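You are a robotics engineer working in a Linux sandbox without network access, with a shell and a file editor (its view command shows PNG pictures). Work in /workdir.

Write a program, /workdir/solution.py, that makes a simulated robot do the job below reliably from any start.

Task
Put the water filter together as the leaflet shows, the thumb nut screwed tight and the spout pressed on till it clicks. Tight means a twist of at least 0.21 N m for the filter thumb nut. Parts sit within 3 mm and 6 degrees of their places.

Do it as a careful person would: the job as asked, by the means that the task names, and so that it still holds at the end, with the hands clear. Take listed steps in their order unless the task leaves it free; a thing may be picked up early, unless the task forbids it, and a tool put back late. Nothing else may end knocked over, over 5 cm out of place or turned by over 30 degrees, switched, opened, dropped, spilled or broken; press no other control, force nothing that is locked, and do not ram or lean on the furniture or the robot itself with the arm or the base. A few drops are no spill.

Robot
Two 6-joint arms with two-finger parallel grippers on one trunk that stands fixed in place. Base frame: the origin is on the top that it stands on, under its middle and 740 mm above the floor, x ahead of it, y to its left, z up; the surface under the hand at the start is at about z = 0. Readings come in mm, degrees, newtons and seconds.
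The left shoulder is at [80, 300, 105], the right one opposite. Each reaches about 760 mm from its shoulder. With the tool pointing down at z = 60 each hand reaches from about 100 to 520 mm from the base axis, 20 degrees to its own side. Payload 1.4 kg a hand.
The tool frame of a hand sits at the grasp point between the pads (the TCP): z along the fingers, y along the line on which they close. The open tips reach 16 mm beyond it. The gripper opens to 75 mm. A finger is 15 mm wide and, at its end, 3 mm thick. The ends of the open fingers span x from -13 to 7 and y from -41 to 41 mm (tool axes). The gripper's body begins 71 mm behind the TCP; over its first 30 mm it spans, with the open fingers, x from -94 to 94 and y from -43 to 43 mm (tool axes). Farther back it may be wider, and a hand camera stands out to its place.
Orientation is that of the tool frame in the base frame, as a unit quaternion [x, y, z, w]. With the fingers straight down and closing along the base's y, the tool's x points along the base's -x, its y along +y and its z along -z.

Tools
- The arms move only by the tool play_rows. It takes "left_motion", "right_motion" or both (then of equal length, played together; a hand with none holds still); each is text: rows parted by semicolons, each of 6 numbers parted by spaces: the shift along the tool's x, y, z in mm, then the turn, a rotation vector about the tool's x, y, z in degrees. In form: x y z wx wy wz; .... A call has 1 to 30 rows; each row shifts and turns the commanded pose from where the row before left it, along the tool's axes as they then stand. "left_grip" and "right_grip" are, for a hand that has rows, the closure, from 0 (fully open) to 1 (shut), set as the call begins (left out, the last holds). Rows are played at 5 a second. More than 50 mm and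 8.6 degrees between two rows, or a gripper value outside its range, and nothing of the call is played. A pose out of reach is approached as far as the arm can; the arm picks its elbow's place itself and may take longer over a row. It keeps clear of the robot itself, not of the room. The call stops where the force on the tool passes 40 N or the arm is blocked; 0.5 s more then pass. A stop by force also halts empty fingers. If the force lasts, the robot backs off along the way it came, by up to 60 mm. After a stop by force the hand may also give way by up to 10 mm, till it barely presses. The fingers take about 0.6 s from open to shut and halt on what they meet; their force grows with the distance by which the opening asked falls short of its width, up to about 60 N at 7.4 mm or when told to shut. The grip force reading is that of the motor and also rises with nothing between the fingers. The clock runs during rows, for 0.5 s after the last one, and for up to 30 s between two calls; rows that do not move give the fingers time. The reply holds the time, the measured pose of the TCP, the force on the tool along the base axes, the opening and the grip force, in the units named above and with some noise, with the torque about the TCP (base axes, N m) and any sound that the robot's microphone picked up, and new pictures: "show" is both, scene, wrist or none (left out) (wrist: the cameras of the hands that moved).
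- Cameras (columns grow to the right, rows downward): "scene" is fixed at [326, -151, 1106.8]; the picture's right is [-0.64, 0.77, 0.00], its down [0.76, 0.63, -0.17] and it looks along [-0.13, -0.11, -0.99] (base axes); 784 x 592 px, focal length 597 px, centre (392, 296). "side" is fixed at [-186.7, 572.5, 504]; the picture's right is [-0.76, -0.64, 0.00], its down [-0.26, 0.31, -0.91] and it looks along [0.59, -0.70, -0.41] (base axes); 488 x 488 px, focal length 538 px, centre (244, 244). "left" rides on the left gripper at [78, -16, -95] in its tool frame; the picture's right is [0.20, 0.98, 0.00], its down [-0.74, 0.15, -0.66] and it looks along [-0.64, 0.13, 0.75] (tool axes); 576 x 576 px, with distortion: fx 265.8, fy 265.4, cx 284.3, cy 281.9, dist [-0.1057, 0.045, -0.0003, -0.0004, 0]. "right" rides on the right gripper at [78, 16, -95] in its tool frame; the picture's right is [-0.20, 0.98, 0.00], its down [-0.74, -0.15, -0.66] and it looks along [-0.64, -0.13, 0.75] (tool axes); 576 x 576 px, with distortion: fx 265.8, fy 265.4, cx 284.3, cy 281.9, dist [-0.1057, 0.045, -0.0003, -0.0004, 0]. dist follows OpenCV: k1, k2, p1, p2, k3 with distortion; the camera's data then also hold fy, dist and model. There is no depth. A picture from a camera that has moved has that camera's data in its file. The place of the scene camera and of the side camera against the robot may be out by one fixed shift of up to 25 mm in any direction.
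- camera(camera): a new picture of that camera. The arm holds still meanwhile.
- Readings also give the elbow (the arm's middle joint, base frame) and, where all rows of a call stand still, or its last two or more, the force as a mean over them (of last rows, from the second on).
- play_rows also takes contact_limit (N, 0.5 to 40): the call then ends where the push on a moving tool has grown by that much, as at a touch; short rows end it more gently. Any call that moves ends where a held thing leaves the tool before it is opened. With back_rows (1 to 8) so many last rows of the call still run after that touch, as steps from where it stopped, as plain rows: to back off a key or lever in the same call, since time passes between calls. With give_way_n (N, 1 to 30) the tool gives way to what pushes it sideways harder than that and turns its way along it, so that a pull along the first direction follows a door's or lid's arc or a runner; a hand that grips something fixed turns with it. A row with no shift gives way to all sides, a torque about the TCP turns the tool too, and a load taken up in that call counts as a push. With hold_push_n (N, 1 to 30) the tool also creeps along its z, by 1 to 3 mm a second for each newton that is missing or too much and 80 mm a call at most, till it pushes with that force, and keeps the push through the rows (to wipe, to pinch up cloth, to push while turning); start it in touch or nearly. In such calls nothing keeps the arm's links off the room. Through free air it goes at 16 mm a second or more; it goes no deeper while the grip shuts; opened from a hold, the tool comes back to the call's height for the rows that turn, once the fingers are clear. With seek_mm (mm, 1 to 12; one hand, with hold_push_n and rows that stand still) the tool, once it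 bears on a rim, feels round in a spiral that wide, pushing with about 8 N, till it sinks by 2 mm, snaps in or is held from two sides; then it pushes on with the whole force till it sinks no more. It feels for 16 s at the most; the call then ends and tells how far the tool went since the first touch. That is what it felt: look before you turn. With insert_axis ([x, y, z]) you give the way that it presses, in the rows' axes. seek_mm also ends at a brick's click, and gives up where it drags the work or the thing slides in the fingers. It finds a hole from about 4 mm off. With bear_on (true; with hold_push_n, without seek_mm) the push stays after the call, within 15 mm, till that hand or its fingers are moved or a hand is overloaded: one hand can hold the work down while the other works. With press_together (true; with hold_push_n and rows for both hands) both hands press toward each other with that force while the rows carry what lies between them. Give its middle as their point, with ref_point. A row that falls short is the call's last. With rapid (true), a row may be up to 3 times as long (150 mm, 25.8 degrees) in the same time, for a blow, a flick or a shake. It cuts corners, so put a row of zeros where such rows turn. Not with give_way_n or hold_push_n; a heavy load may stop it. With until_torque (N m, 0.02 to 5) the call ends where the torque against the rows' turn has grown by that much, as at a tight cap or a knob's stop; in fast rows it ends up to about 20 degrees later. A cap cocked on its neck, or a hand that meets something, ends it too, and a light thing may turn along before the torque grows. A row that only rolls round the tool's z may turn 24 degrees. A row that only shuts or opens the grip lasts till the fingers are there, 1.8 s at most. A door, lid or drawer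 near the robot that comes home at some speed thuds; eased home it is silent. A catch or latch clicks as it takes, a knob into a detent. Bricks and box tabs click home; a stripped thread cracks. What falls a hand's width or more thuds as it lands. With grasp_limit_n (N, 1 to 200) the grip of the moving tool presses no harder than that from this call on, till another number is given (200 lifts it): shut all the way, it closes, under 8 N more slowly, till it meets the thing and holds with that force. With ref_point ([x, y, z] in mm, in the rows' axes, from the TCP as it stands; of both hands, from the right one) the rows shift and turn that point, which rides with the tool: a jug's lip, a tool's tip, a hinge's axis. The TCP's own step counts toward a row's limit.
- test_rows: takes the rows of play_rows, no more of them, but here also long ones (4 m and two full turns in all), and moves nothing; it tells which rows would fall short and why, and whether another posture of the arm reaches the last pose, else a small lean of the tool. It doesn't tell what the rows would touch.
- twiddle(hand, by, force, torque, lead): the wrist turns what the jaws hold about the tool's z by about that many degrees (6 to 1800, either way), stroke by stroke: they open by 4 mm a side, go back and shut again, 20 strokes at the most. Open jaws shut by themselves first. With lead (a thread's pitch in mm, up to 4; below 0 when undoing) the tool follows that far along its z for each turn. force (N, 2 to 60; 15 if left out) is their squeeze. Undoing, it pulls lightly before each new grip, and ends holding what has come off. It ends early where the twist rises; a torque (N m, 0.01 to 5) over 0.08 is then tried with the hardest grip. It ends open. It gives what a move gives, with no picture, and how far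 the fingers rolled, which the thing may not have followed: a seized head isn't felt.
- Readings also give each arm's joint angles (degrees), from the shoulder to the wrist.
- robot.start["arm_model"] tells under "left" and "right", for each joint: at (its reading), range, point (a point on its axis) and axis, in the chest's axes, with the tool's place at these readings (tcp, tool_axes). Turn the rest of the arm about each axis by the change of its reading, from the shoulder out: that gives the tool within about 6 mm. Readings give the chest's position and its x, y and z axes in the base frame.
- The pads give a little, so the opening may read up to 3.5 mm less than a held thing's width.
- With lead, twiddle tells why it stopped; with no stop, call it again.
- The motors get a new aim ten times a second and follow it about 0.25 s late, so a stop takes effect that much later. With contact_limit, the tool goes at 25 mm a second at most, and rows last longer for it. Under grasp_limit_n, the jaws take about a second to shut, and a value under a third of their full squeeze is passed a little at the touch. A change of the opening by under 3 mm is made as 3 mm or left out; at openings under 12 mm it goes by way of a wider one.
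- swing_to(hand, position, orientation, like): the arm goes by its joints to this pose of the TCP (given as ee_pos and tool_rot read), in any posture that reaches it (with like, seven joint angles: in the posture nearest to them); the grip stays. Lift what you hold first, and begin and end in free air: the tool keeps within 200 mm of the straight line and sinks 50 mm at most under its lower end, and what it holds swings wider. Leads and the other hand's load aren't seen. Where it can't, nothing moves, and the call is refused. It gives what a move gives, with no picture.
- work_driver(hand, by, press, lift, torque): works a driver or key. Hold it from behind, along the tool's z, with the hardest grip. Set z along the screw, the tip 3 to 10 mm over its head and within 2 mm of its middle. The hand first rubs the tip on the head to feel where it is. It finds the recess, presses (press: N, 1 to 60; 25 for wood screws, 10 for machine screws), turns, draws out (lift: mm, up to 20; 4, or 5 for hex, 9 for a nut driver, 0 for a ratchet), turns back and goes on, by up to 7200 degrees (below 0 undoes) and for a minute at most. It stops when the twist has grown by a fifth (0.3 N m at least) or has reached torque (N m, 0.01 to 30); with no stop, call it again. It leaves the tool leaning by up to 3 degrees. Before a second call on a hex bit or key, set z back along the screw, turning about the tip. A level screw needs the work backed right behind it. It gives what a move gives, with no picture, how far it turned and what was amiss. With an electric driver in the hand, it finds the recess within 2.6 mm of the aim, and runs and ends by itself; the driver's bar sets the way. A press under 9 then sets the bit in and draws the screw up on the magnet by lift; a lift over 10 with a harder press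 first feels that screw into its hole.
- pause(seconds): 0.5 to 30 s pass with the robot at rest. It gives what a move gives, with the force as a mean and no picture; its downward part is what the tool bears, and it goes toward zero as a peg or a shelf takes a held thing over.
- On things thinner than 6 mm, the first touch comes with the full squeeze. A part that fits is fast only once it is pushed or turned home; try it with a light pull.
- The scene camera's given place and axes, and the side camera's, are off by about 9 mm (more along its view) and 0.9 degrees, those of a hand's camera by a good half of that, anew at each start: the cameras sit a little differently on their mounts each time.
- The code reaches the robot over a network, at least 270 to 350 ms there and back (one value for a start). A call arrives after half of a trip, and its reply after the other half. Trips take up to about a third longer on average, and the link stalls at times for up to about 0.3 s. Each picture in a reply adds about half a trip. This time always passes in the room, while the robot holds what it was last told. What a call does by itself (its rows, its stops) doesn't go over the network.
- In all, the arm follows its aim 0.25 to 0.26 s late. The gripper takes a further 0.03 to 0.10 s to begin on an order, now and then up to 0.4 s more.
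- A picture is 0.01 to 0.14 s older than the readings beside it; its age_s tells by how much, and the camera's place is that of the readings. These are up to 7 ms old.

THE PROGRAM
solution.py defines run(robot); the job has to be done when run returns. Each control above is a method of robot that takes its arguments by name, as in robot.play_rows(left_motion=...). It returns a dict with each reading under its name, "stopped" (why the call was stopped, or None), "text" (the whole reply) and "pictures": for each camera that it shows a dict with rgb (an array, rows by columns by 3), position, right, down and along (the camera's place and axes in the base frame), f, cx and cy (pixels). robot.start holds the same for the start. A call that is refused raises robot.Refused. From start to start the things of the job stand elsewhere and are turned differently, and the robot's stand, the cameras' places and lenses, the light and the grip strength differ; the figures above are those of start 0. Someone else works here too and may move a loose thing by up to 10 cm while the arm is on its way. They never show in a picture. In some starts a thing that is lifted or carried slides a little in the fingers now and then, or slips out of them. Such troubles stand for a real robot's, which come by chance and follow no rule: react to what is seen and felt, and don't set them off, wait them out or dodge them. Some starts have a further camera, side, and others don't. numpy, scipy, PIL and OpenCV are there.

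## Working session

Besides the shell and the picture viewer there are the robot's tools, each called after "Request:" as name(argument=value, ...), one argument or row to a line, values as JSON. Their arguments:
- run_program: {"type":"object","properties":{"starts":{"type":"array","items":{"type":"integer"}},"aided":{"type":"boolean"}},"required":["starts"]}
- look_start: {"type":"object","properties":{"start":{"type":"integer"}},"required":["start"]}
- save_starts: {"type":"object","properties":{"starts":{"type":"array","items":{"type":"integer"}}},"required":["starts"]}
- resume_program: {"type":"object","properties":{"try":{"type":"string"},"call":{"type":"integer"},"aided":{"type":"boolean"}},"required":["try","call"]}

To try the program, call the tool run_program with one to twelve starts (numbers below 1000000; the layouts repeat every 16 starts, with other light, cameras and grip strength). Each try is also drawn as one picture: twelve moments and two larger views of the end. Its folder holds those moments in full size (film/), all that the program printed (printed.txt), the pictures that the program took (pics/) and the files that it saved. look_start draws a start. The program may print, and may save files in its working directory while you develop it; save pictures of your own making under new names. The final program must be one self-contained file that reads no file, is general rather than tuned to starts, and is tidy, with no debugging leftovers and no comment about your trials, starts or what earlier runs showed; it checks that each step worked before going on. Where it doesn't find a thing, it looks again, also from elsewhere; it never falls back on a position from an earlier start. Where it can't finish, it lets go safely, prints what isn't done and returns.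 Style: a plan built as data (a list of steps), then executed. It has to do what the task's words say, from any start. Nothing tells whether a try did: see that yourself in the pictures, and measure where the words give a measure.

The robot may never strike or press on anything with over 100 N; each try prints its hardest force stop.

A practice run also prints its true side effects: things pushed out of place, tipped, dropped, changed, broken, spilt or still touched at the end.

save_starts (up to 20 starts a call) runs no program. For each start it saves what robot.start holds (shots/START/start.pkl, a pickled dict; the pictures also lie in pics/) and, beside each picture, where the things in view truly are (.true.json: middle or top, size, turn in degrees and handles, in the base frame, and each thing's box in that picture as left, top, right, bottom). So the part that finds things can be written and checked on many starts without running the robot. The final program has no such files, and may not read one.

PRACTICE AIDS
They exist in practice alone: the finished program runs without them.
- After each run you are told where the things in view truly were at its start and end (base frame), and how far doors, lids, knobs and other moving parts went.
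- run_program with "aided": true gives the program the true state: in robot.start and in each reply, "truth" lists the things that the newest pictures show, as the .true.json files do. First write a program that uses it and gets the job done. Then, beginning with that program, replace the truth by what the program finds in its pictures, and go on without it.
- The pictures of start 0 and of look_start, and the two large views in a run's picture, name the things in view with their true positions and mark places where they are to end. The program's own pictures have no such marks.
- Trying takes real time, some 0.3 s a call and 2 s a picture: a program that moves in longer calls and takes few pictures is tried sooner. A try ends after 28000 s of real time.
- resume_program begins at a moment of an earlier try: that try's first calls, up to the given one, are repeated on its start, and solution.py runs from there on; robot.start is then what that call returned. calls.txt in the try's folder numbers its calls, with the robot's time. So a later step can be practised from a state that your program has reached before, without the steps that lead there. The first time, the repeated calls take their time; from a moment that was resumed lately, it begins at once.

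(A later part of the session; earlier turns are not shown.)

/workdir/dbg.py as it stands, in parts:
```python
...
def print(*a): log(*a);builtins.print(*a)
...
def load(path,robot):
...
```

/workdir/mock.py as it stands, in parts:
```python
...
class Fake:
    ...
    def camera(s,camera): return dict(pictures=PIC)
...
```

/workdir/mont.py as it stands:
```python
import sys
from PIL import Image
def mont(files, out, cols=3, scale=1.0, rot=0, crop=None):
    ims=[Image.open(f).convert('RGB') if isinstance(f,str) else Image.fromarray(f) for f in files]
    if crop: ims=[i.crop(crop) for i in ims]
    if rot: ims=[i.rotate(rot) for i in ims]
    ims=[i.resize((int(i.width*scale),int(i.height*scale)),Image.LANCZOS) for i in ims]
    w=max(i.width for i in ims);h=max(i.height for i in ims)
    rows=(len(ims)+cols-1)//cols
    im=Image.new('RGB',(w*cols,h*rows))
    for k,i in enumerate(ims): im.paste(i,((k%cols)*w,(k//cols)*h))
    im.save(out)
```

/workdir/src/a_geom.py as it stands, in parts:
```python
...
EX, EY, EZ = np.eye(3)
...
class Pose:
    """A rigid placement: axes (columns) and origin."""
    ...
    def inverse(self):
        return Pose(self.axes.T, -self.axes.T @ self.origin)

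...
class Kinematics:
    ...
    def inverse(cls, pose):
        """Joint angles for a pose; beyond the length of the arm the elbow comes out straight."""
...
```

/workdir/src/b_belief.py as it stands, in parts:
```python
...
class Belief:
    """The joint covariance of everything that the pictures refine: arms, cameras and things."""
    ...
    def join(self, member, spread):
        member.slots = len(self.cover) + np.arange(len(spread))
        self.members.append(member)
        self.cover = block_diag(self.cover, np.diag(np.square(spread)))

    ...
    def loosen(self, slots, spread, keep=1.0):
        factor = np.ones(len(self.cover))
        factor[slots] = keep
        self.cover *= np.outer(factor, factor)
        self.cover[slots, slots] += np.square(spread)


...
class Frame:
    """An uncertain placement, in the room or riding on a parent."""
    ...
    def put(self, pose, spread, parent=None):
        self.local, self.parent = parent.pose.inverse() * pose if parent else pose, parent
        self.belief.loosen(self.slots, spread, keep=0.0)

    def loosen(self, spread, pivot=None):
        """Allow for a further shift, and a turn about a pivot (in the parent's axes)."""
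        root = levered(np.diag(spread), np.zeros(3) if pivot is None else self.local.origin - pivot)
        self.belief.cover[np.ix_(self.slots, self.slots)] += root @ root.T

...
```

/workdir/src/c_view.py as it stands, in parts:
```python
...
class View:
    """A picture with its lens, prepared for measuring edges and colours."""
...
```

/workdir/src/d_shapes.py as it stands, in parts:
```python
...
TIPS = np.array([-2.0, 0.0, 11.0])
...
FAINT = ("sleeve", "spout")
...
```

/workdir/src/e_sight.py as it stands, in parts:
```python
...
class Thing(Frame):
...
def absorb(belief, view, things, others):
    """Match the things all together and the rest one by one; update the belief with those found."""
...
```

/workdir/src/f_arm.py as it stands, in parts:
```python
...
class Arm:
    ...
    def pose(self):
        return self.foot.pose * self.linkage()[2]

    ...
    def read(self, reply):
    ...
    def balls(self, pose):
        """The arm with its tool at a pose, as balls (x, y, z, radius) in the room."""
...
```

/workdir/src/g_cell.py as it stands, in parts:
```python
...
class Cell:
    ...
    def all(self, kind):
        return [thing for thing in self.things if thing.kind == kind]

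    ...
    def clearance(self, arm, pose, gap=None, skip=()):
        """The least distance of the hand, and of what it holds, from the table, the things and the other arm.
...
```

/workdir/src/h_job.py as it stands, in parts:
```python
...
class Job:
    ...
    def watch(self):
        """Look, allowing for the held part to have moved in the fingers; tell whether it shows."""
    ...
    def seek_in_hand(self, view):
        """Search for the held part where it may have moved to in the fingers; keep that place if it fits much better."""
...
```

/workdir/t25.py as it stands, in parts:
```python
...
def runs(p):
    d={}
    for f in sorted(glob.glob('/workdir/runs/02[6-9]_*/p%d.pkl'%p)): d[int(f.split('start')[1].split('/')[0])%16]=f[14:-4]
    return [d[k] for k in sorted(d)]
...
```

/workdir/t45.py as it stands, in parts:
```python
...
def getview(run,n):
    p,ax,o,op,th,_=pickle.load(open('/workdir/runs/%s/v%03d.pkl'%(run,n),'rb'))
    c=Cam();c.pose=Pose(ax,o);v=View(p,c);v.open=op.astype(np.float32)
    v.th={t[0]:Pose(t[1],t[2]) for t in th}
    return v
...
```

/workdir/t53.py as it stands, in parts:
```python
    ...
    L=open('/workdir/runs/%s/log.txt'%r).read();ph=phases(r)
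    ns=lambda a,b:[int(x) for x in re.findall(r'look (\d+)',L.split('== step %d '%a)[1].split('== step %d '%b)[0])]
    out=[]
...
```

```bash
cd /workdir && python3 -c "
import cv2,numpy as np,glob
ims=[]
for n in (156,163,169,170,171,173,174,176):
    im=cv2.imread(glob.glob('runs/048_start77/o%03d_*.jpg'%n)[0])[420:1152,330:850]
    im=cv2.resize(im,None,fx=.66,fy=.66,interpolation=cv2.INTER_AREA);cv2.putText(im,str(n),(3,16),0,.6,(0,0,255),1);ims.append(im)
cv2.imwrite('v/a.png',np.vstack([np.hstack(ims[:4]),np.hstack(ims[4:])]))"; sed -n 163,300p runs/048_start77/log.txt | grep -v "wind\|slid?\| at \[\|gap \|  to " | sed 's/jump \[[^]]*\]//' | cut -c1-130 | head -90
```

```text
== step 8 fit the sleeve call 179 t 481 cpu 39
   choose sleeve [-16.6 -16.6 -16.6 -16.6   8.    7.5 -16.7   6.5]
   look 59 c184 r g0.48  SL3
fit the sleeve: the sleeve does not show where it was
   look 60 c191 l g0.03  tr9 li10 nu7 sl8
   choose sleeve [-16.6 -16.6 -16.6 -16.6   7.3   6.9 -16.7   6. ]
   look 61 c195 r g0.48  tr6 SL3
fit the sleeve: the sleeve does not show where it was
   look 62 c202 l g0.03  tr9 li9 sp8 sl7
   choose sleeve [-16.7 -16.7 -16.7 -16.7   4.7   6.3 -16.7   5.7]
   look 63 c206 r g0.45  tr9 sl5
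   look 64 c208 r g0.43  tr9 sl5
   look 65 c214 r g0.38  tr9 SL5
   in hand [-0.3 -0.   2.8  2.3 -1.5  2.6] [-0.8 -0.9]
   look 66 c216 r g0.40  tr9 MI2 SL3
   look 67 c218 r g0.44  ba5 tr10 re8 MI4 ri8 di9 CA5 di8 di6 sp8 SL3
   look 68 c220 r g0.47  tr9 MI1 SL3
   look 69 c222 r g0.50  tr9 MI2 SL3
   look 70 c225 r g0.52  tr9 RE5 MI4 SL2
   look 71 c230 r g0.52  ba6 tr9 re8 MI5 di7 SL2
   look 72 c233 l g0.02  tr10 ba7 re7 mi9 li9 RI5 DI6 CA3 DI6 sp7 sl8
   veil 0.75 [-81.  147.4 329.2]
   seat True 0.79 [-0.7 -0.1 26. ]
saved p8 at call 233
== step 9 fit the lid call 233 t 651 cpu 49
   choose lid [-16.4 -16.4 -16.4 -16.4   8.    7.5   7.    6.5]
   look 73 c237 r g0.45  tr8 li9 nu8 sp7
   look 74 c239 r g0.39  tr8 li9 nu9 sp7
   look 75 c244 r g0.36  tr9 li7 nu10 sp7
   in hand [-1.6 -0.2  1.   0.5 -0.6 -0.6] [-0.5  0.2]
   look 76 c246 r g0.41  ba6 tr10 RE2 MI3 LI4 RI5 DI6 CA1 DI1 sp10 SL4
   look 77 c248 r g0.45  ba6 tr10 RE5 MI4 LI5 RI5 DI6 CA2 DI4 sp10 SL4
   look 78 c251 r g0.49  ba6 tr10 RE5 MI5 LI5 RI4 DI6 CA1 DI3 sp10 SL4
   look 79 c255 r g0.52  ba6 tr10 RE1 LI4 RI5 DI6 CA1 DI0 sp9 sl5
   look 80 c259 l g0.02  ba7 re6 li9 ri6 DI5 CA1 nu8 DI1 sp8 sl7
   seat True 0.90 [ -0.2   0.  136.3]
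saved p9 at call 259
== step 10 set the thumb nut on the rod call 259 t 728 cpu 55
   choose nut [-16.5 -16.5 -16.5 -16.5   6.9   7.5   7.    6.5]
   look 81 c263 r g0.50  tr9 nu8 sp7
   look 82 c265 r g0.49  tr10 nu8 sp7
   look 83 c269 r g0.48  tr10 nu8 sp7
   in hand [-0.4  0.2 -0.1 -0.5  0.1 -0.8] [-0.  -0.9]
   look 84 c271 r g0.49  BA5 tr10 RE5 MI7 LI4 ri6 DI2 CA2 nu8 DI0 sp10 SL4
   look 85 c273 r g0.49  ba5 tr10 re9 mi8 LI5 ri6 di9 CA5 nu8 di6 sp8 SL4
   look 86 c275 r g0.50  BA5 tr10 RE4 mi6 LI3 RI4 DI6 CA2 nu8 DI4 sp9 sl5
   look 87 c277 r g0.50  ba5 tr10 re8 mi8 LI5 ri6 di7 CA5 nu8 di6 sp8 SL4
   look 88 c279 r g0.51  BA4 tr10 RE4 mi7 LI4 RI4 DI6 CA2 nu7 DI3 sp9 sl5
   look 89 c281 r g0.50  ba5 tr10 re8 mi8 LI4 ri6 di9 ca6 nu8 di7 sp8 SL4
   look 90 c283 r g0.51  BA5 tr10 RE4 MI6 LI4 ri6 DI2 CA2 nu8 sp9 SL4
set the thumb nut on the rod: the base does not show under the nut
   look 91 c286 r g0.50  ba5 tr10 re9 mi8 LI5 ri6 di9 ca5 nu8 DI6 sp8 SL4
   look 92 c288 r g0.51  BA5 tr10 RE5 MI6 LI3 ri6 DI2 CA2 nu8 sp9 SL3
   look 93 c290 r g0.50  BA5 tr10 re8 mi8 LI5 ri7 di9 CA5 nu8 DI6 sp8 SL4
   look 94 c292 r g0.53  ba6 re6 LI3 RI5 DI3 CA4 nu9 sl5
   look 95 c294 r g0.53  BA5 tr10 RE4 MI6 LI4 ri6 DI2 CA2 nu8 sp9 SL4
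   look 96 c296 r g0.52  ba5 tr10 re9 mi8 LI5 ri7 di8 CA5 nu7 DI6 sp8 sl5
   look 97 c298 r g0.51  BA5 tr10 RE5 MI6 LI4 ri6 DI2 CA2 nu8 DI1 sp10 sl5
   look 98 c300 r g0.50  BA5 tr10 re8 mi8 LI5 ri7 di8 CA5 nu7 DI6 sp8 SL4
   look 99 c302 r g0.54  ba6 RE4 LI3 ri6 DI1 CA3 nu9 sl5
   look 100 c304 r g0.53  ba5 tr10 re6 mi8 LI4 ri6 DI1 CA2 nu8 sp9 sl5
   look 101 c306 r g0.51  ba5 tr10 re6 mi7 LI5 ri6 DI2 CA2 nu8 sp9 sl5
   look 102 c310 r g0.50  ba5 tr10 re7 mi8 LI4 ri6 DI1 CA4 nu8 sp9 sl5
   look 103 c312 r g0.52  BA5 tr10 re6 mi7 LI4 RI5 DI2 CA3 nu7 sp9 sl5
   look 104 c315 r g0.53  BA5 tr10 RE3 MI4 LI3 ri6 DI1 CA2 nu9 sp9 sl5
   seat True 0.85 [ -0.    0.4 159.4]
saved p10 at call 315
== step 11 run the thumb nut down call 315 t 880 cpu 75
   look 105 c317 r g0.53  ba4 tr10 re8 mi8 LI4 ri6 di8 CA5 nu9 DI6 sp7 sl5
   sweep right 12.0 76.0 -76.0
   look 106 c319 r g0.57  ba6 RE3 LI2 ri6 DI1 CA1 nu8 sl5
   look 107 c321 r g0.59  ba6 RE4 LI3 RI5 DI2 CA1 nu10 sp8 SL4
   look 108 c324 r g0.59  ba6 RE5 LI4 RI4 DI1 CA2 nu7 sp8 SL4
   nut True [ -0.1   0.3 159.4] miss 1.2 base [ 334.8 -221.4] -171.2
   look 109 c328 r g0.60  BA6 RE4 LI4 ri6 DI1 CA1 nu8 sp8 SL3
   nut True [ -0.    0.3 159.3] miss 1.1 base [ 334.4 -221.9] -171.1
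run the thumb nut down: the nut is not between the fingers
   look 110 c333 r g0.57  ba5 tr10 re8 mi7 LI4 ri7 di9 CA5 nu8 DI6 sp8 sl5
   sweep right 12.0 76.0 -76.0
   look 111 c335 r g0.59  ba6 RE4 LI3 RI5 DI1 CA0 nu8 sl5
   look 112 c337 r g0.59  ba7 RE5 LI4 RI5 DI2 CA1 nu9 sp9 sl5
   look 113 c340 r g0.60  BA5 RE4 LI4 RI5 DI2 CA1 nu8 sp7 SL4
   nut True [ -0.    0.2 159.2] miss 0.6 base [ 334.7 -221.9] -170.9
run the thumb nut down: the nut is not between the fingers
   look 114 c345 r g0.58  ba5 tr10 re8 mi7 LI4 ri7 di9 CA5 nu8 di7 sp8 SL5
   sweep right 12.0 76.0 -76.0
   look 115 c347 r g0.60  ba6 RE3 LI3 RI5 DI1 CA1 nu8 sl5
   look 116 c349 r g0.61  ba6 RE4 LI3 RI5 DI1 CA2 nu10 sp8 SL4
   look 117 c351 r g0.62  ba6 RE4 LI4 RI5 DI2 CA1 nu9 sp7 SL5
   nut True [ -0.    0.2 159. ] miss 1.1 base [ 334.6 -221.2] -171.2
```

View /workdir/v/a.png

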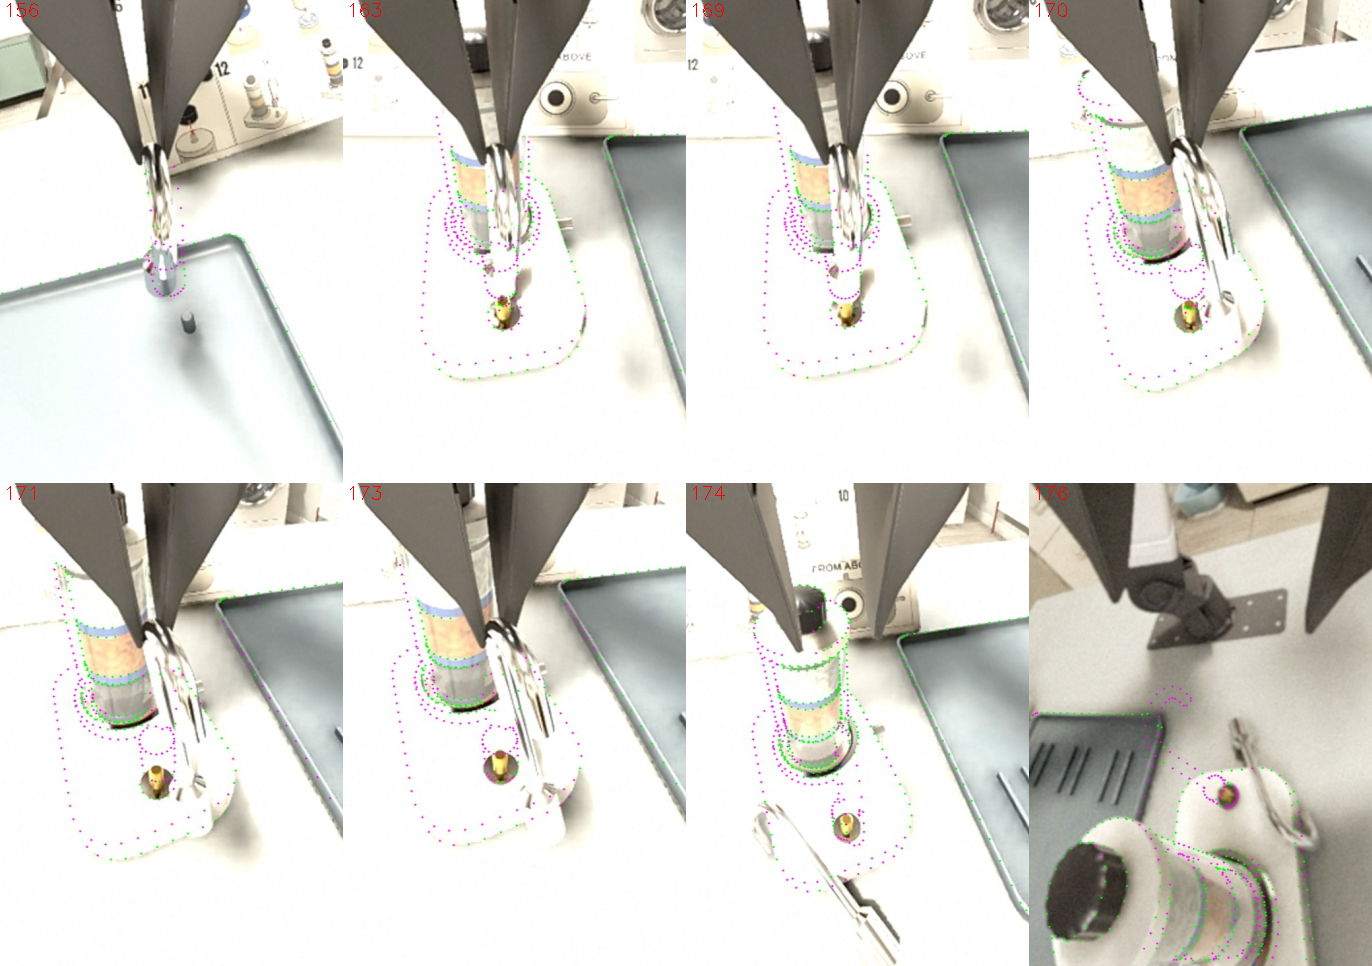

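```bash
cd /workdir && cat rp.py; sed -n '/^class Kinematics/,$p' src/a_geom.py | head -48; sed -n '/^def hand_balls/,$p' src/d_shapes.py; cat > t62.py <<'EOF'
exec(open('rp.py').read().split('#--')[0]) if False else None
import glob,pickle
exec(''.join(open(f).read() for f in sorted(glob.glob('src/*.py')))+open('dbg.py').read())
job=load('048_start77/fail',None);cell=job.cell
L,R=cell.arms
builtins.print(L.q,R.q,L.pose.origin,R.pose.origin,R.parked)
a,b=L.balls(L.pose),cell.resting['right']
d=np.linalg.norm(a[:,None,:3]-b[:,:3],axis=2)-a[:,3:]-b[:,3]
i,k=np.unravel_index(d.argmin(),d.shape);builtins.print(i,k,a[i],b[k],d.min(),cell.clearance(L,L.pose));builtins.print(a[:11],b[:11])
EOF
python3 t62.py
```

```text
# replay the pictures of a clean run through the perception: rp.Replay(run, start.pkl)
exec(open('/workdir/off.py').read())
import json
os.makedirs('/tmp/rp',exist_ok=True);os.chdir('/tmp/rp')
log=print
def pic(f):
    d=json.load(open(f[:-4]+'.json'));d['rgb']=cv2.imread(f)[...,::-1].copy();return d
class Replay:
    def __init__(s,run,start):
        s.files={int(f.split('/')[-1][:3]):f for f in sorted(glob.glob('/workdir/runs/%s/pics/*.png'%run))}
        s.start=pickle.load(open(start,'rb'));s.cell=Cell(s);s.mount={a.name:a.camera.local for a in s.cell.arms}
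        for a in s.cell.arms:
            a.send=lambda *x,**k:None;s.place(a,Pose(None,a.stand)*Kinematics.forward(a.aim(s.cell.roost(a,PARKING[a.name]))),75,{})
    def place(s,a,P,gap,pics):
        n=a.name;a.moved({n+'_tool_rot':Rotation.from_matrix(P.axes).as_quat(),n+'_ee_pos':P.origin,n+'_finger_gap':gap,n+'_ft_force':[0,0,0],n+'_torque':[0,0,0],'pictures':pics})
    def camera(s,camera): return dict(pictures={'scene':s.p})
    def feed(s,n,gap=75):
        f=s.files[n];s.p=pic(f);name=f.split('_')[-1][:-4];DBG['n']=n
        if name=='scene': return s.cell.overview()
        a=[a for a in s.cell.arms if a.name==name][0];s.place(a,told_pose(s.p)*s.mount[name].inverse(),gap,{name:s.p})
        return s.cell.look(a)
class Kinematics:
    """Joints: waist, shoulder, elbow, wrist pitch, wrist swing, roll; measured from the arm's foot."""

    UPPER, FORE, FORE_RISE, WRIST = 264.0, 252.25, 13.76, 73.8
    TCP = np.array([44.0, 0.0, 166.5])
    LOW = np.array([-140.0, -88.0, 2.0, -88.0, -88.0, -118.0])
    HIGH = np.array([140.0, 118.0, 160.0, 88.0, 88.0, 118.0])

    @classmethod
    def chain(cls, q):
        """Elbow and wrist positions, and the pose of the tool."""
        waist = turn(EZ, q[0])
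        a, b = np.radians([q[1], q[1] + q[2] - cls.FORE_RISE])
        elbow = np.array([20.0 + cls.UPPER * np.sin(a), 0.0, cls.UPPER * np.cos(a)])
        wrist = elbow + cls.FORE * np.array([np.sin(b), 0.0, np.cos(b)])
        pitched = turn(EY, q[1] + q[2] + q[3] - 180.0)
        axes = waist @ pitched @ turn(EX, q[4]) @ turn(EZ, q[5]) @ TOOL_DOWN
        return waist @ elbow, waist @ wrist, Pose(axes, waist @ (wrist - cls.WRIST * pitched[:, 2]) + axes @ cls.TCP)

    @classmethod
    def forward(cls, q):
        return cls.chain(q)[2]

    @classmethod
    def inverse(cls, pose):
        """Joint angles for a pose; beyond the length of the arm the elbow comes out straight."""
        centre = pose(-cls.TCP)
        waist = bearing(centre)
        m = turn(EZ, -waist) @ pose.axes @ TOOL_DOWN
        pitch, swing, roll = np.arctan2(m[0, 2], m[2, 2]), -np.arcsin(m[1, 2]), np.arctan2(m[1, 0], m[1, 1])
        out = np.hypot(centre[0], centre[1]) - 20.0 + cls.WRIST * np.sin(pitch)
        up = centre[2] + cls.WRIST * np.cos(pitch)
        bend = np.arccos(np.clip((out ** 2 + up ** 2 - cls.UPPER ** 2 - cls.FORE ** 2) / (2 * cls.UPPER * cls.FORE), -1, 1))
        shoulder = np.arctan2(out, up) - np.arctan2(cls.FORE * np.sin(bend), cls.UPPER + cls.FORE * np.cos(bend))
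        elbow = bend + np.radians(cls.FORE_RISE)
        return np.r_[waist, np.degrees([shoulder, elbow, pitch + np.pi - shoulder - elbow, swing, roll])]

    @classmethod
    def margin(cls, q):
        """Degrees left to the nearest joint stop or to a stretched elbow."""
        return min(np.min(q - cls.LOW), np.min(cls.HIGH - q), q[2] - 30.0)

    @classmethod
    def linkage(cls, q):
        """A point on each joint's axis, the axes, and the pose of the tool."""
        elbow, wrist, tool = cls.chain(q)
        centre = tool(-cls.TCP)
        level = heading(q[0] + 90.0)
def hand_balls(gap, side):
    """The hand as balls (x, y, z, radius) in the tool's axes."""
    finger = np.array([[2, 1.5, 14, 2], [-3, 1.5, 14, 2], [2, 2.5, 5, 3], [-10, 2.5, 6, 3],
                       [1, 3.5, -8, 4], [-21, 3.5, -8, 4], [-1, 7, -24, 7], [-18, 7, -24, 7],
                       [-33, 7, -24, 7], [-4, 11, -42, 10], [-26, 11, -42, 10], [-48, 11, -42, 10],
                       [-6, 14, -58, 12], [-34, 14, -58, 12], [-62, 14, -58, 12], [-82, 10, -62, 11]])
    body = [[x, y, -75.0, 13.0] for x in np.linspace(-82, -6, 6) for y in np.linspace(-33, 33, 5)]
    wrist = [[-44, 0, -125, 45], [-44, 0, -170, 45]]
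    camera = [[25, 5 * -side, -125, 14], [55, 10 * -side, -115, 14], [84, 16 * -side, -103, 19]]
    return np.vstack([(finger + [0, gap / 2, 0, 0]) * [1, f, 1, 1] for f in (-1, 1)] + [body, wrist, camera])


OPEN = 75.0
TIPS = np.array([-2.0, 0.0, 11.0])
NIPPLE = 72.0
FAINT = ("sleeve", "spout")
TRAY_FLOOR, RIBS = 6.0, 13.0
SHAPES = {
    "tray": tray_shape(),
    "ribs": Shape(RIBS, 0.0).curve([[9, -28, RIBS], [9, 28, RIBS]]).curve([[-9, -28, RIBS], [-9, 28, RIBS]]),
    "base": base_shape(),
    "plate": plate_shape(),
    "ring": Shape(4.0, 28.0).circle(25.7, 2.2, bar=2.3).paint("red", (26,), 3.0, count=16).bulk(28.0, 0.0, 4.0),
    "disc": disc_shape(),
    "carbon cartridge": cartridge("black", 22.1, 7.1),
    "resin cartridge": cartridge("orange", 22.2, 7.0),
    "mineral cartridge": cartridge("white", 22.3, 6.4),
    "sleeve": sleeve_shape(),
    "lid": Shape(16.0, 29.5).post(29.7, 6.4, 15.1, bore=4.35, chamfer=0.3).paint("white", (12, 25), 16.0),
    "nut": Shape(20.0, 16.0, least=0.48).post(15.85, 3.65, 17.9, chamfer=0.5).paint("black", (7, 12), 18.0).topples(15.85),
    "spout": spout_shape(),
}


[-90.3  13.4  60.3  74.6  12.9  33.7] [-69.  -24.3  94.3  78.8  -0.3  -2.3] [ 59.  -95.2 258.7] [ 130.2 -485.5  249. ] True
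16 4 [  61.3 -143.3  361.3   21. ] [  26.6 -219.8  346.5   50. ] 14.302025067937763 -55.41624836593091
[[ 57.1 301.2 104.8  50. ]
 [ 56.1 281.1 169.   50. ]
 [ 55.1 261.  233.3  50. ]
 [ 54.1 240.9 297.5  50. ]
 [ 53.1 220.8 361.8  50. ]
 [ 53.1 220.8 361.8  50. ]
 [ 52.6 177.2 387.1  50. ]
 [ 52.1 133.6 412.5  50. ]
 [ 51.6  90.  437.9  50. ]
 [ 51.1  46.4 463.3  50. ]
 [ 50.6   2.8 488.7  50. ]] [[  60.  -300.   105.    50. ]
 [  51.6 -280.   165.4   50. ]
 [  43.3 -259.9  225.7   50. ]
 [  34.9 -239.9  286.1   50. ]
 [  26.6 -219.8  346.5   50. ]
 [  26.6 -219.8  346.5   50. ]
 [  41.4 -259.   374.6   50. ]
 [  56.2 -298.2  402.7   50. ]
 [  71.  -337.4  430.8   50. ]
 [  85.8 -376.6  458.9   50. ]
 [ 100.7 -415.8  487.    50. ]]
```

```bash
cd /workdir && cat off.py | head -40; for f in runs/0[234]*/log.txt; do n=$(awk '/== step 13/,/== step 14/' $f | grep -c "slid?"); t=$(grep -c "== step 13" $f); [ $t -gt 0 ] && echo -n "$(echo $f | cut -d/ -f2 | sed 's/_start/_/'):$n:$(awk '/== step 13/,/== step 14/' $f | grep -m1 "to 47" | sed 's/.*c[0-9]* \[\([^]]*\)\].*/\1/' | awk '{print $3}') "; done; echo; python3 - <<'EOF'
import glob,pickle,numpy as np
o=[]
for f in sorted(glob.glob('/workdir/runs/0[34]*/joints.pkl')):
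    m=0
    with open(f,'rb') as h:
        try:
            while 1:
                r=pickle.load(h);m=max(m,r[4][0]*(1 if r[0]=='right' else -1))
        except EOFError: pass
    o.append(round(m))
print(sorted(o))
EOF
```

```text
# offline access to the dev build:  from off import *
import runpy,glob,sys
_src=''.join(open(f).read() for f in sorted(glob.glob('/workdir/src/*.py')))+open('/workdir/dbg.py').read()
_n=__name__;__name__='<run_path>';exec(_src);__name__=_n;del print
from mont import mont
026_7:1: 027_7:0:48.4 028_2:4:48.2 028_3:0:47.2 028_8:1:46.5 029_10:0:47.4 029_11:0:50.1 029_12:1:46.6 029_13:3:46.1 029_14:0:45.9 029_15:0: 029_2:0:46.7 029_4:2:47.5 029_6:0:47.5 029_9:0:47.1 030_16:4:46.9 031_32:0:49.4 031_33:1:48.7 031_35:0:46.9 031_36:1:47.6 031_37:0:48.2 031_39:0:46.1 031_40:1:47.6 031_41:0:47.3 031_43:2:44.9 033_106:0:45.1 033_111:1:46.2 033_119:2:49.2 033_20:3:47.5 033_27:0:47.3 033_38:2:46.4 033_42:0:44.4 033_44:1:47.6 033_45:5:46.7 033_46:0:49.6 033_47:2:47.4 033_50:2:45.4 037_103:3:46.7 037_108:1:48.5 039_48:0:50. 039_59:1:43.8 048_200:1:46. 048_222:2:49.2 048_5:1:50.2 048_77:12:52.4 
[40, 64, 68, 68, 70, 70, 70, 73, 74, 74, 74, 75, 75, 75, 76, 76, 76, 77, 77, 77, 77, 77, 78, 79, 80, 80, 80, 81, 82, 82, 82, 82, 83, 83, 83, 84, 84, 85, 85, 86]
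```

```bash
cd /workdir && grep -l "seek_in_hand\|slid_pose" t*.py; f=$(grep -l "seek_in_hand" t*.py | tail -1); [ -n "$f" ] && cat $f; cat src/b_belief.py | sed -n 1,63p; grep -h "to settled" runs/03[1-9]*/log.txt runs/048*/log.txt | sed 's/.*c[0-9]* \[\([^]]*\)\] sd.*/\1/' | awk '{z=$3; d=(z<100)?z-39:z-164; h[int(d+0.5)]++} END{for(k=-3;k<16;k++) printf "%d:%d ",k,h[k]}'
```

```text
# ---------------------------------------------------------------- what is known, and how well

class Belief:
    """The joint covariance of everything that the pictures refine: arms, cameras and things."""

    def __init__(self):
        self.members = []
        self.cover = np.zeros((0, 0))

    def join(self, member, spread):
        member.slots = len(self.cover) + np.arange(len(spread))
        self.members.append(member)
        self.cover = block_diag(self.cover, np.diag(np.square(spread)))

    def shift(self, step):
        for member in self.members:
            member.shift(step[member.slots])

    def loosen(self, slots, spread, keep=1.0):
        factor = np.ones(len(self.cover))
        factor[slots] = keep
        self.cover *= np.outer(factor, factor)
        self.cover[slots, slots] += np.square(spread)


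def levered(jacobian, lever):
    """The Jacobian of a point that rides on a frame, `lever` away from its origin."""
    return np.vstack([jacobian[:3] + np.radians(np.cross(jacobian[3:].T, lever).T), jacobian[3:]])


class Frame:
    """An uncertain placement, in the room or riding on a parent."""

    def __init__(self, belief, local, spread, parent=None):
        self.belief, self.local, self.parent = belief, local, parent
        belief.join(self, spread)

    @property
    def pose(self):
        return self.parent.pose * self.local if self.parent else self.local

    def shift(self, step):
        self.local = self.local.nudged(step)

    def put(self, pose, spread, parent=None):
        self.local, self.parent = parent.pose.inverse() * pose if parent else pose, parent
        self.belief.loosen(self.slots, spread, keep=0.0)

    def loosen(self, spread, pivot=None):
        """Allow for a further shift, and a turn about a pivot (in the parent's axes)."""
        root = levered(np.diag(spread), np.zeros(3) if pivot is None else self.local.origin - pivot)
        self.belief.cover[np.ix_(self.slots, self.slots)] += root @ root.T

    def jacobian(self):
        """Shift and turn of the frame, in the room's axes, for each entry of the belief."""
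        result, axes = np.zeros((6, len(self.belief.cover))), np.eye(3)
        if self.parent:
            axes = self.parent.pose.axes
            result = levered(self.parent.jacobian(), axes @ self.local.origin)
        result[:, self.slots] = block_diag(axes, axes)
        return result


-3:0 -2:0 -1:0 0:0 1:0 2:1 3:10 4:40 5:81 6:64 7:10 8:0 9:0 10:0 11:0 12:0 13:1 14:0 15:0 
```

```bash
cd /workdir && cat > t63.py <<'EOF'
# in-hand slide test: believed pose raised by `sink`; what does watch() recover?
exec(open('/workdir/off.py').read())
import re
log=lambda *a:None
NOTES=[]
note=lambda *a:NOTES.append(a)
kind,step=sys.argv[1],int(sys.argv[2]);sinks=[float(v) for v in sys.argv[3].split(',')]
if len(sys.argv)>5: exec(sys.argv[5])
res={s:[] for s in sinks};lines=[]
for r in sorted(glob.glob('/workdir/runs/'+sys.argv[4])):
    if not os.path.exists(r+'/p%d.pkl'%(step-1)): continue
    txt=open(r+'/log.txt').read().split('== step %d '%step)[1].split('== step')[0]
    if '   gap ' not in txt: continue
    looks=re.findall(r'look (\d+) c\d+ (\w)',txt.split('   gap ')[1])[:3]
    job=load(r.split('runs/')[1]+'/p%d'%(step-1),None);cell=job.cell;th=cell.all(kind)[0];out=[]
    for n,side in looks:
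        if not os.path.exists(r+'/v%03d.pkl'%int(n)): continue
        pic,ax,o,op,things,_=pickle.load(open(r+'/v%03d.pkl'%int(n),'rb'))
        real=[a for a in cell.arms if a.name[0]==side][0]
        P=Pose(*[(t[1],t[2]) for t in things if t[0]==kind][0])
        for s in sinks:
            B=Belief();arm=Frame(B,Pose(ax,o)*real.camera.local.inverse(),np.zeros(6));arm.camera=Frame(B,real.camera.local,np.zeros(6),arm)
            t=arm.held=Thing(B,kind,Pose(),np.zeros(6));t.put(Pose(P.axes,P.origin+s*EZ),np.zeros(6),arm)
            t.loosen([0.5,0.3,0.5,0.5,0.8,0.5] if kind in FAINT else [.7,.4,.7,1,2,1],TIPS)
            v=View(pic,arm.camera);v.open=op.astype(np.float32);v.in_front=t if kind not in('spout','ring') else None
            job.arm=arm;cell.belief=B;cell.things=[t]
            absorb(B,v,[t],[t]);m0=t.match;f0=t.found;del NOTES[:]
            if not t.found or t.match<0.7: job.seek_in_hand(v)
            e=t.pose.origin-P.origin;res[s].append((e[2],np.hypot(*e[:2]),m0,t.match,f0))
            lines.append((r[-11:],n,s,m0,t.match,e,NOTES[-1][-1] if NOTES else None))
pickle.dump(lines,open('/tmp/t63.pkl','wb'))
for s in sinks:
    a=np.array(res[s]);builtins.print(s,len(a),'recovered %.2f'%np.mean((abs(a[:,0])<3)&(a[:,1]<1.5)),'m0 %s'%np.round(np.percentile(a[:,2],[10,50,90])*100),'m1 %s'%np.round(np.percentile(a[:,3],[10,50,90])*100),'found0 %.2f'%a[:,4].mean(),'xy',np.percentile(a[:,1],[50,90]))
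EOF
export OMP_NUM_THREADS=1; time python3 t63.py spout 13 0,5,9,14 '0[34][1-9]_*'
```

```text
Traceback (most recent call last):
  File "/workdir/t63.py", line 12, in <module>
    txt=open(r+'/log.txt').read().split('== step %d '%step)[1].split('== step')[0]
        ~~~~~~~~~~~~~~~~~~~~~~~~~~~~~~~~~~~~~~~~~~~~~~~~~~~^^^
IndexError: list index out of range

real	0m37.944s
user	0m36.856s
sys	0m0.394s
```

```bash
cd /workdir && sed -i "s/    txt=open(r+'\/log.txt').read().split('== step %d '%step)\[1\]/    txt=(open(r+'\/log.txt').read().split('== step %d '%step)+[''])[1]/" t63.py; export OMP_NUM_THREADS=1; python3 t63.py spout 13 0,5,9,14,19 '0[34][1-9]_*' & (sed 's/t63.pkl/t63n.pkl/' t63.py > t63n.py; python3 t63n.py nut 10 0,4,8 '033_*' > /tmp/n.txt;  python3 t63n.py lid 9 0,4,8 '033_*' >> /tmp/n.txt); wait; cat /tmp/n.txt
```

```text
0.0 87 recovered 0.97 m0 [60. 76. 86.] m1 [61. 77. 86.] found0 0.92 xy [0.  0.2]
5.0 87 recovered 0.03 m0 [50. 61. 70.] m1 [56. 73. 83.] found0 0.78 xy [2.6 3.3]
9.0 87 recovered 0.30 m0 [35. 49. 60.] m1 [58. 75. 86.] found0 0.32 xy [0.8 4.6]
14.0 87 recovered 0.36 m0 [32. 41. 50.] m1 [45. 76. 85.] found0 0.03 xy [1.1 2.4]
19.0 87 recovered 0.00 m0 [32. 47. 54.] m1 [40. 67. 81.] found0 0.16 xy [0.  4.1]
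0.0 36 recovered 1.00 m0 [69. 81. 90.] m1 [69. 81. 90.] found0 1.00 xy [0.1 0.1]
4.0 36 recovered 0.81 m0 [61. 73. 84.] m1 [61. 74. 84.] found0 0.94 xy [1.4 1.5]
8.0 36 recovered 0.33 m0 [23. 32. 43.] m1 [45. 58. 82.] found0 0.00 xy [0.  1.3]
0.0 36 recovered 1.00 m0 [72. 81. 90.] m1 [72. 81. 90.] found0 1.00 xy [0.1 0.2]
4.0 36 recovered 0.89 m0 [61. 76. 86.] m1 [71. 78. 86.] found0 1.00 xy [1.2 1.4]
8.0 36 recovered 0.94 m0 [24. 31. 41.] m1 [72. 81. 89.] found0 0.03 xy [0.5 1.2]
```

```bash
cd /workdir && cat > t64.py <<'EOF'
import pickle,numpy as np,sys
np.set_printoptions(precision=0,suppress=True)
L=pickle.load(open('/tmp/t63.pkl','rb'))
for s in map(float,sys.argv[1].split(',')):
    bad=[l for l in L if l[2]==s and not(abs(l[5][2])<3 and np.hypot(*l[5][:2])<1.5)]
    rej=[l for l in bad if abs(l[5][2]-s)<2.5 and l[6] is not None and np.linalg.norm(l[6][:3])>0 and abs(l[6][2]-s*.95)<3]
    print(s,'bad',len(bad),'right but rejected',len(rej),'no seek',sum(l[6] is None for l in bad))
    for l in bad[::max(len(bad)//int(sys.argv[2]),1)]: print('  ',l[0][-7:],l[1],'%.2f %.2f'%l[3:5],l[5],l[6])
EOF
python3 t64.py 0,9,14 10; python3 -c "
import cv2,numpy as np,glob,re
ims=[]
for r in sorted(glob.glob('runs/033_*'))[:8]:
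    t=open(r+'/log.txt').read().split('== step 13')[1].split('   gap ')[1];n=int(re.findall(r'look (\d+)',t)[2])
    im=cv2.imread(glob.glob(r+'/o%03d_*.jpg'%n)[0])[560:960,470:680];ims.append(cv2.resize(im,None,fx=.85,fy=.85,interpolation=cv2.INTER_AREA))
cv2.imwrite('v/a.png',np.hstack(ims))"
```

```text
0.0 bad 3 right but rejected 0 no seek 0
   start50 101 0.47 0.76 [ 4. -2. -9.] [-0. -1. 10.  1. -3. -1.]
   tart108 131 0.59 0.70 [ 2. -2.  1.] [-3.  0. 13. -1. -2.  1.]
   tart200 104 0.68 0.61 [1. 2. 0.] [-4. -0.  5.  1. -6.  0.]
9.0 bad 61 right but rejected 23 no seek 1
   start32 105 0.62 0.81 [-4. -0.  9.] [-0. -0.  2.  1. -4.  1.]
   start36 106 0.64 0.73 [-4. -0.  9.] [-1. -0.  4.  2. -3. -0.]
   start40 108 0.60 0.81 [-2. -4.  9.] [-1. -0.  4. -0. -4. -1.]
   tart106 101 0.55 0.78 [ 0. -5.  8.] [-0.  0.  2. -1. -3. -1.]
   start27 101 0.34 0.87 [ 2. -0. -2.] [ 5. -0. 10. -0. -0. -0.]
   start44 103 0.53 0.83 [-1.  1.  3.] [ 3.  0.  5. -1. -0. -2.]
   start47 113 0.49 0.72 [ 0. -0.  9.] [ 3. -0.  7.  0. -0. -0.]
   tart103 155 0.53 0.52 [-1. -1.  9.] [-1.  0.  6. -0. -0.  0.]
   start48 107 0.43 0.92 [ 1.  2. -2.] [ 6. -0. 10.  1.  1. -0.]
   tart222 108 0.57 0.80 [-5.  1.  8.] [-2. -0.  8.  0. -3.  1.]
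   start77 158 0.35 0.58 [0. 0. 9.] [ 4.  1.  6. -1. -7. -0.]
14.0 bad 56 right but rejected 13 no seek 0
   start32 105 0.53 0.78 [-0. -0. 14.] [ 5. -0.  8.  1. -1.  1.]
   start36 108 0.45 0.72 [ 0.  0. 14.] [ 4. -0. 12. -0. -0.  0.]
   start41 116 0.38 0.84 [-3.  0.  5.] [ 5. -0.  8.  0. -0.  0.]
   tart106 100 0.53 0.87 [-1. -2.  3.] [ 5.  0. 10. -1.  0. -1.]
   tart119 110 0.38 0.79 [-0.  3.  5.] [ 5. -0.  8.  1. -0.  2.]
   start38 103 0.32 0.61 [-0. -0. 14.] [ 5.  0. 11. -0. -1. -1.]
   start45 110 0.38 0.67 [ 0.  0. 14.] [ 4.  0. 11. -1. -1. -1.]
   start50 101 0.36 0.28 [-0.  0. 14.] [-29.   0.   9.   0. -25.  -0.]
   tart108 131 0.45 0.73 [-1.  1.  8.] [ 3. -0.  5. -2. -3. -0.]
   start59 103 0.42 0.55 [ 0. -0. 14.] [-35.  -0.  19.   0. -30.   0.]
   tart222 110 0.29 0.80 [-1. -3.  5.] [ 5. -0.  8. -1.  0.  0.]
   start77 158 0.46 0.56 [ 0.  0. 14.] [  6.   1.   5.  -1. -10.  -0.]
```

View /workdir/v/a.png

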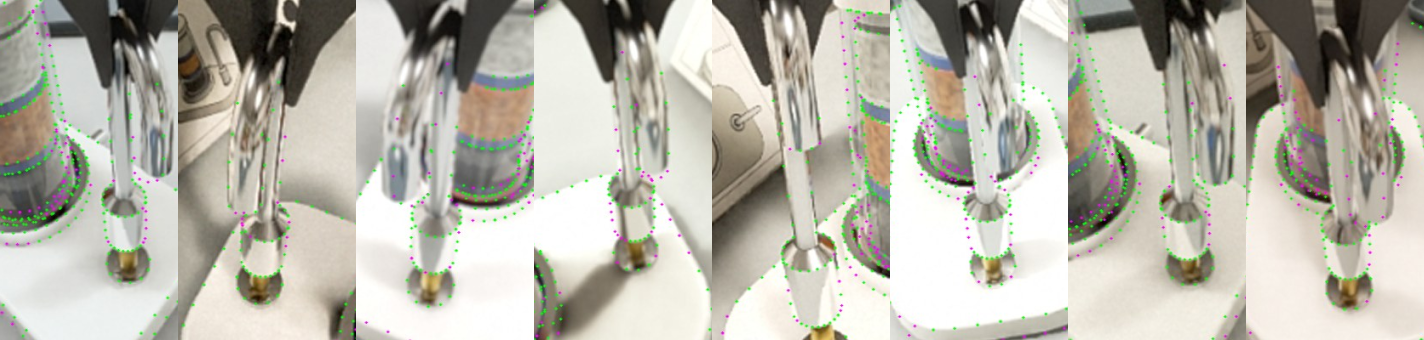

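```bash
cd /workdir && python3 -c "
import cv2,numpy as np,glob,pickle
ims=[]
for n in (156,157,158,159,160,161,162,163,167,168,169):
    im=pickle.load(open('runs/048_start77/v%03d.pkl'%n,'rb'))[0]['rgb'][::-1,::-1,::-1][300:470,255:320]
    im=(255*(im/255.)**2.2).astype(np.uint8);im=cv2.resize(im,None,fx=2.1,fy=2.1,interpolation=cv2.INTER_CUBIC);cv2.putText(im,str(n),(3,16),0,.5,(0,0,255),1);ims.append(im)
cv2.imwrite('v/a.png',np.hstack(ims))"; python3 - <<'EOF'
import pickle,numpy as np
np.set_printoptions(precision=1,suppress=True,linewidth=200)
with open('/workdir/runs/048_start77/joints.pkl','rb') as h:
    try:
        while 1:
            r=pickle.load(h)
            if r[1] in (521,523,536,538,540,541,542,543): print(r[1],r[3]-r[4],r[4],r[5])
    except EOFError: pass
EOF
```

```text
521 [ 0.7 -1.7  2.1 -2.  -1.1 -0.9] [ 21.  -20.7 111.4  68.3  -3.6 -11.2] [3.  0.6 2.3]
523 [ 0.3 -0.2  2.7 -2.6 -0.3  0.9] [ 20.8 -21.5 113.5  66.7  -3.4  -9.6] [ 0.5 -0.3  8.4]
536 [ 0.7 -1.4  1.8 -1.9 -0.9 -0.9] [ 21.  -21.2 111.6  68.3  -4.  -11.1] [ 3.3 -0.5  1.6]
538 [ 0.4 -0.2  2.7 -2.7 -0.3 -1.1] [ 20.9 -21.7 113.6  66.8  -3.8 -11.3] [ 1.3 -0.3  5. ]
540 [ 0.3  1.1  1.9 -0.5 -0.6 -1. ] [ 21.  -19.9 112.6  66.7  -6.5 -19.9] [-3.1 -2.2  5.8]
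541 [ 0.3  0.7  3.2 -0.6  0.1 -1.3] [ 21.  -20.  112.7  66.7  -6.8 -21.1] [-0.6 -0.3  9. ]
542 [ 0.2  0.6  3.2 -0.6  0.1 -1.1] [ 21.  -20.1 112.7  66.7  -7.1 -22.3] [-0.2 -0.8 10. ]
543 [ 0.4  1.3  4.3  1.  -0.2 -0.9] [ 21.  -22.2 115.3  60.9  -7.  -24.1] [-0.3  0.1 14. ]
```

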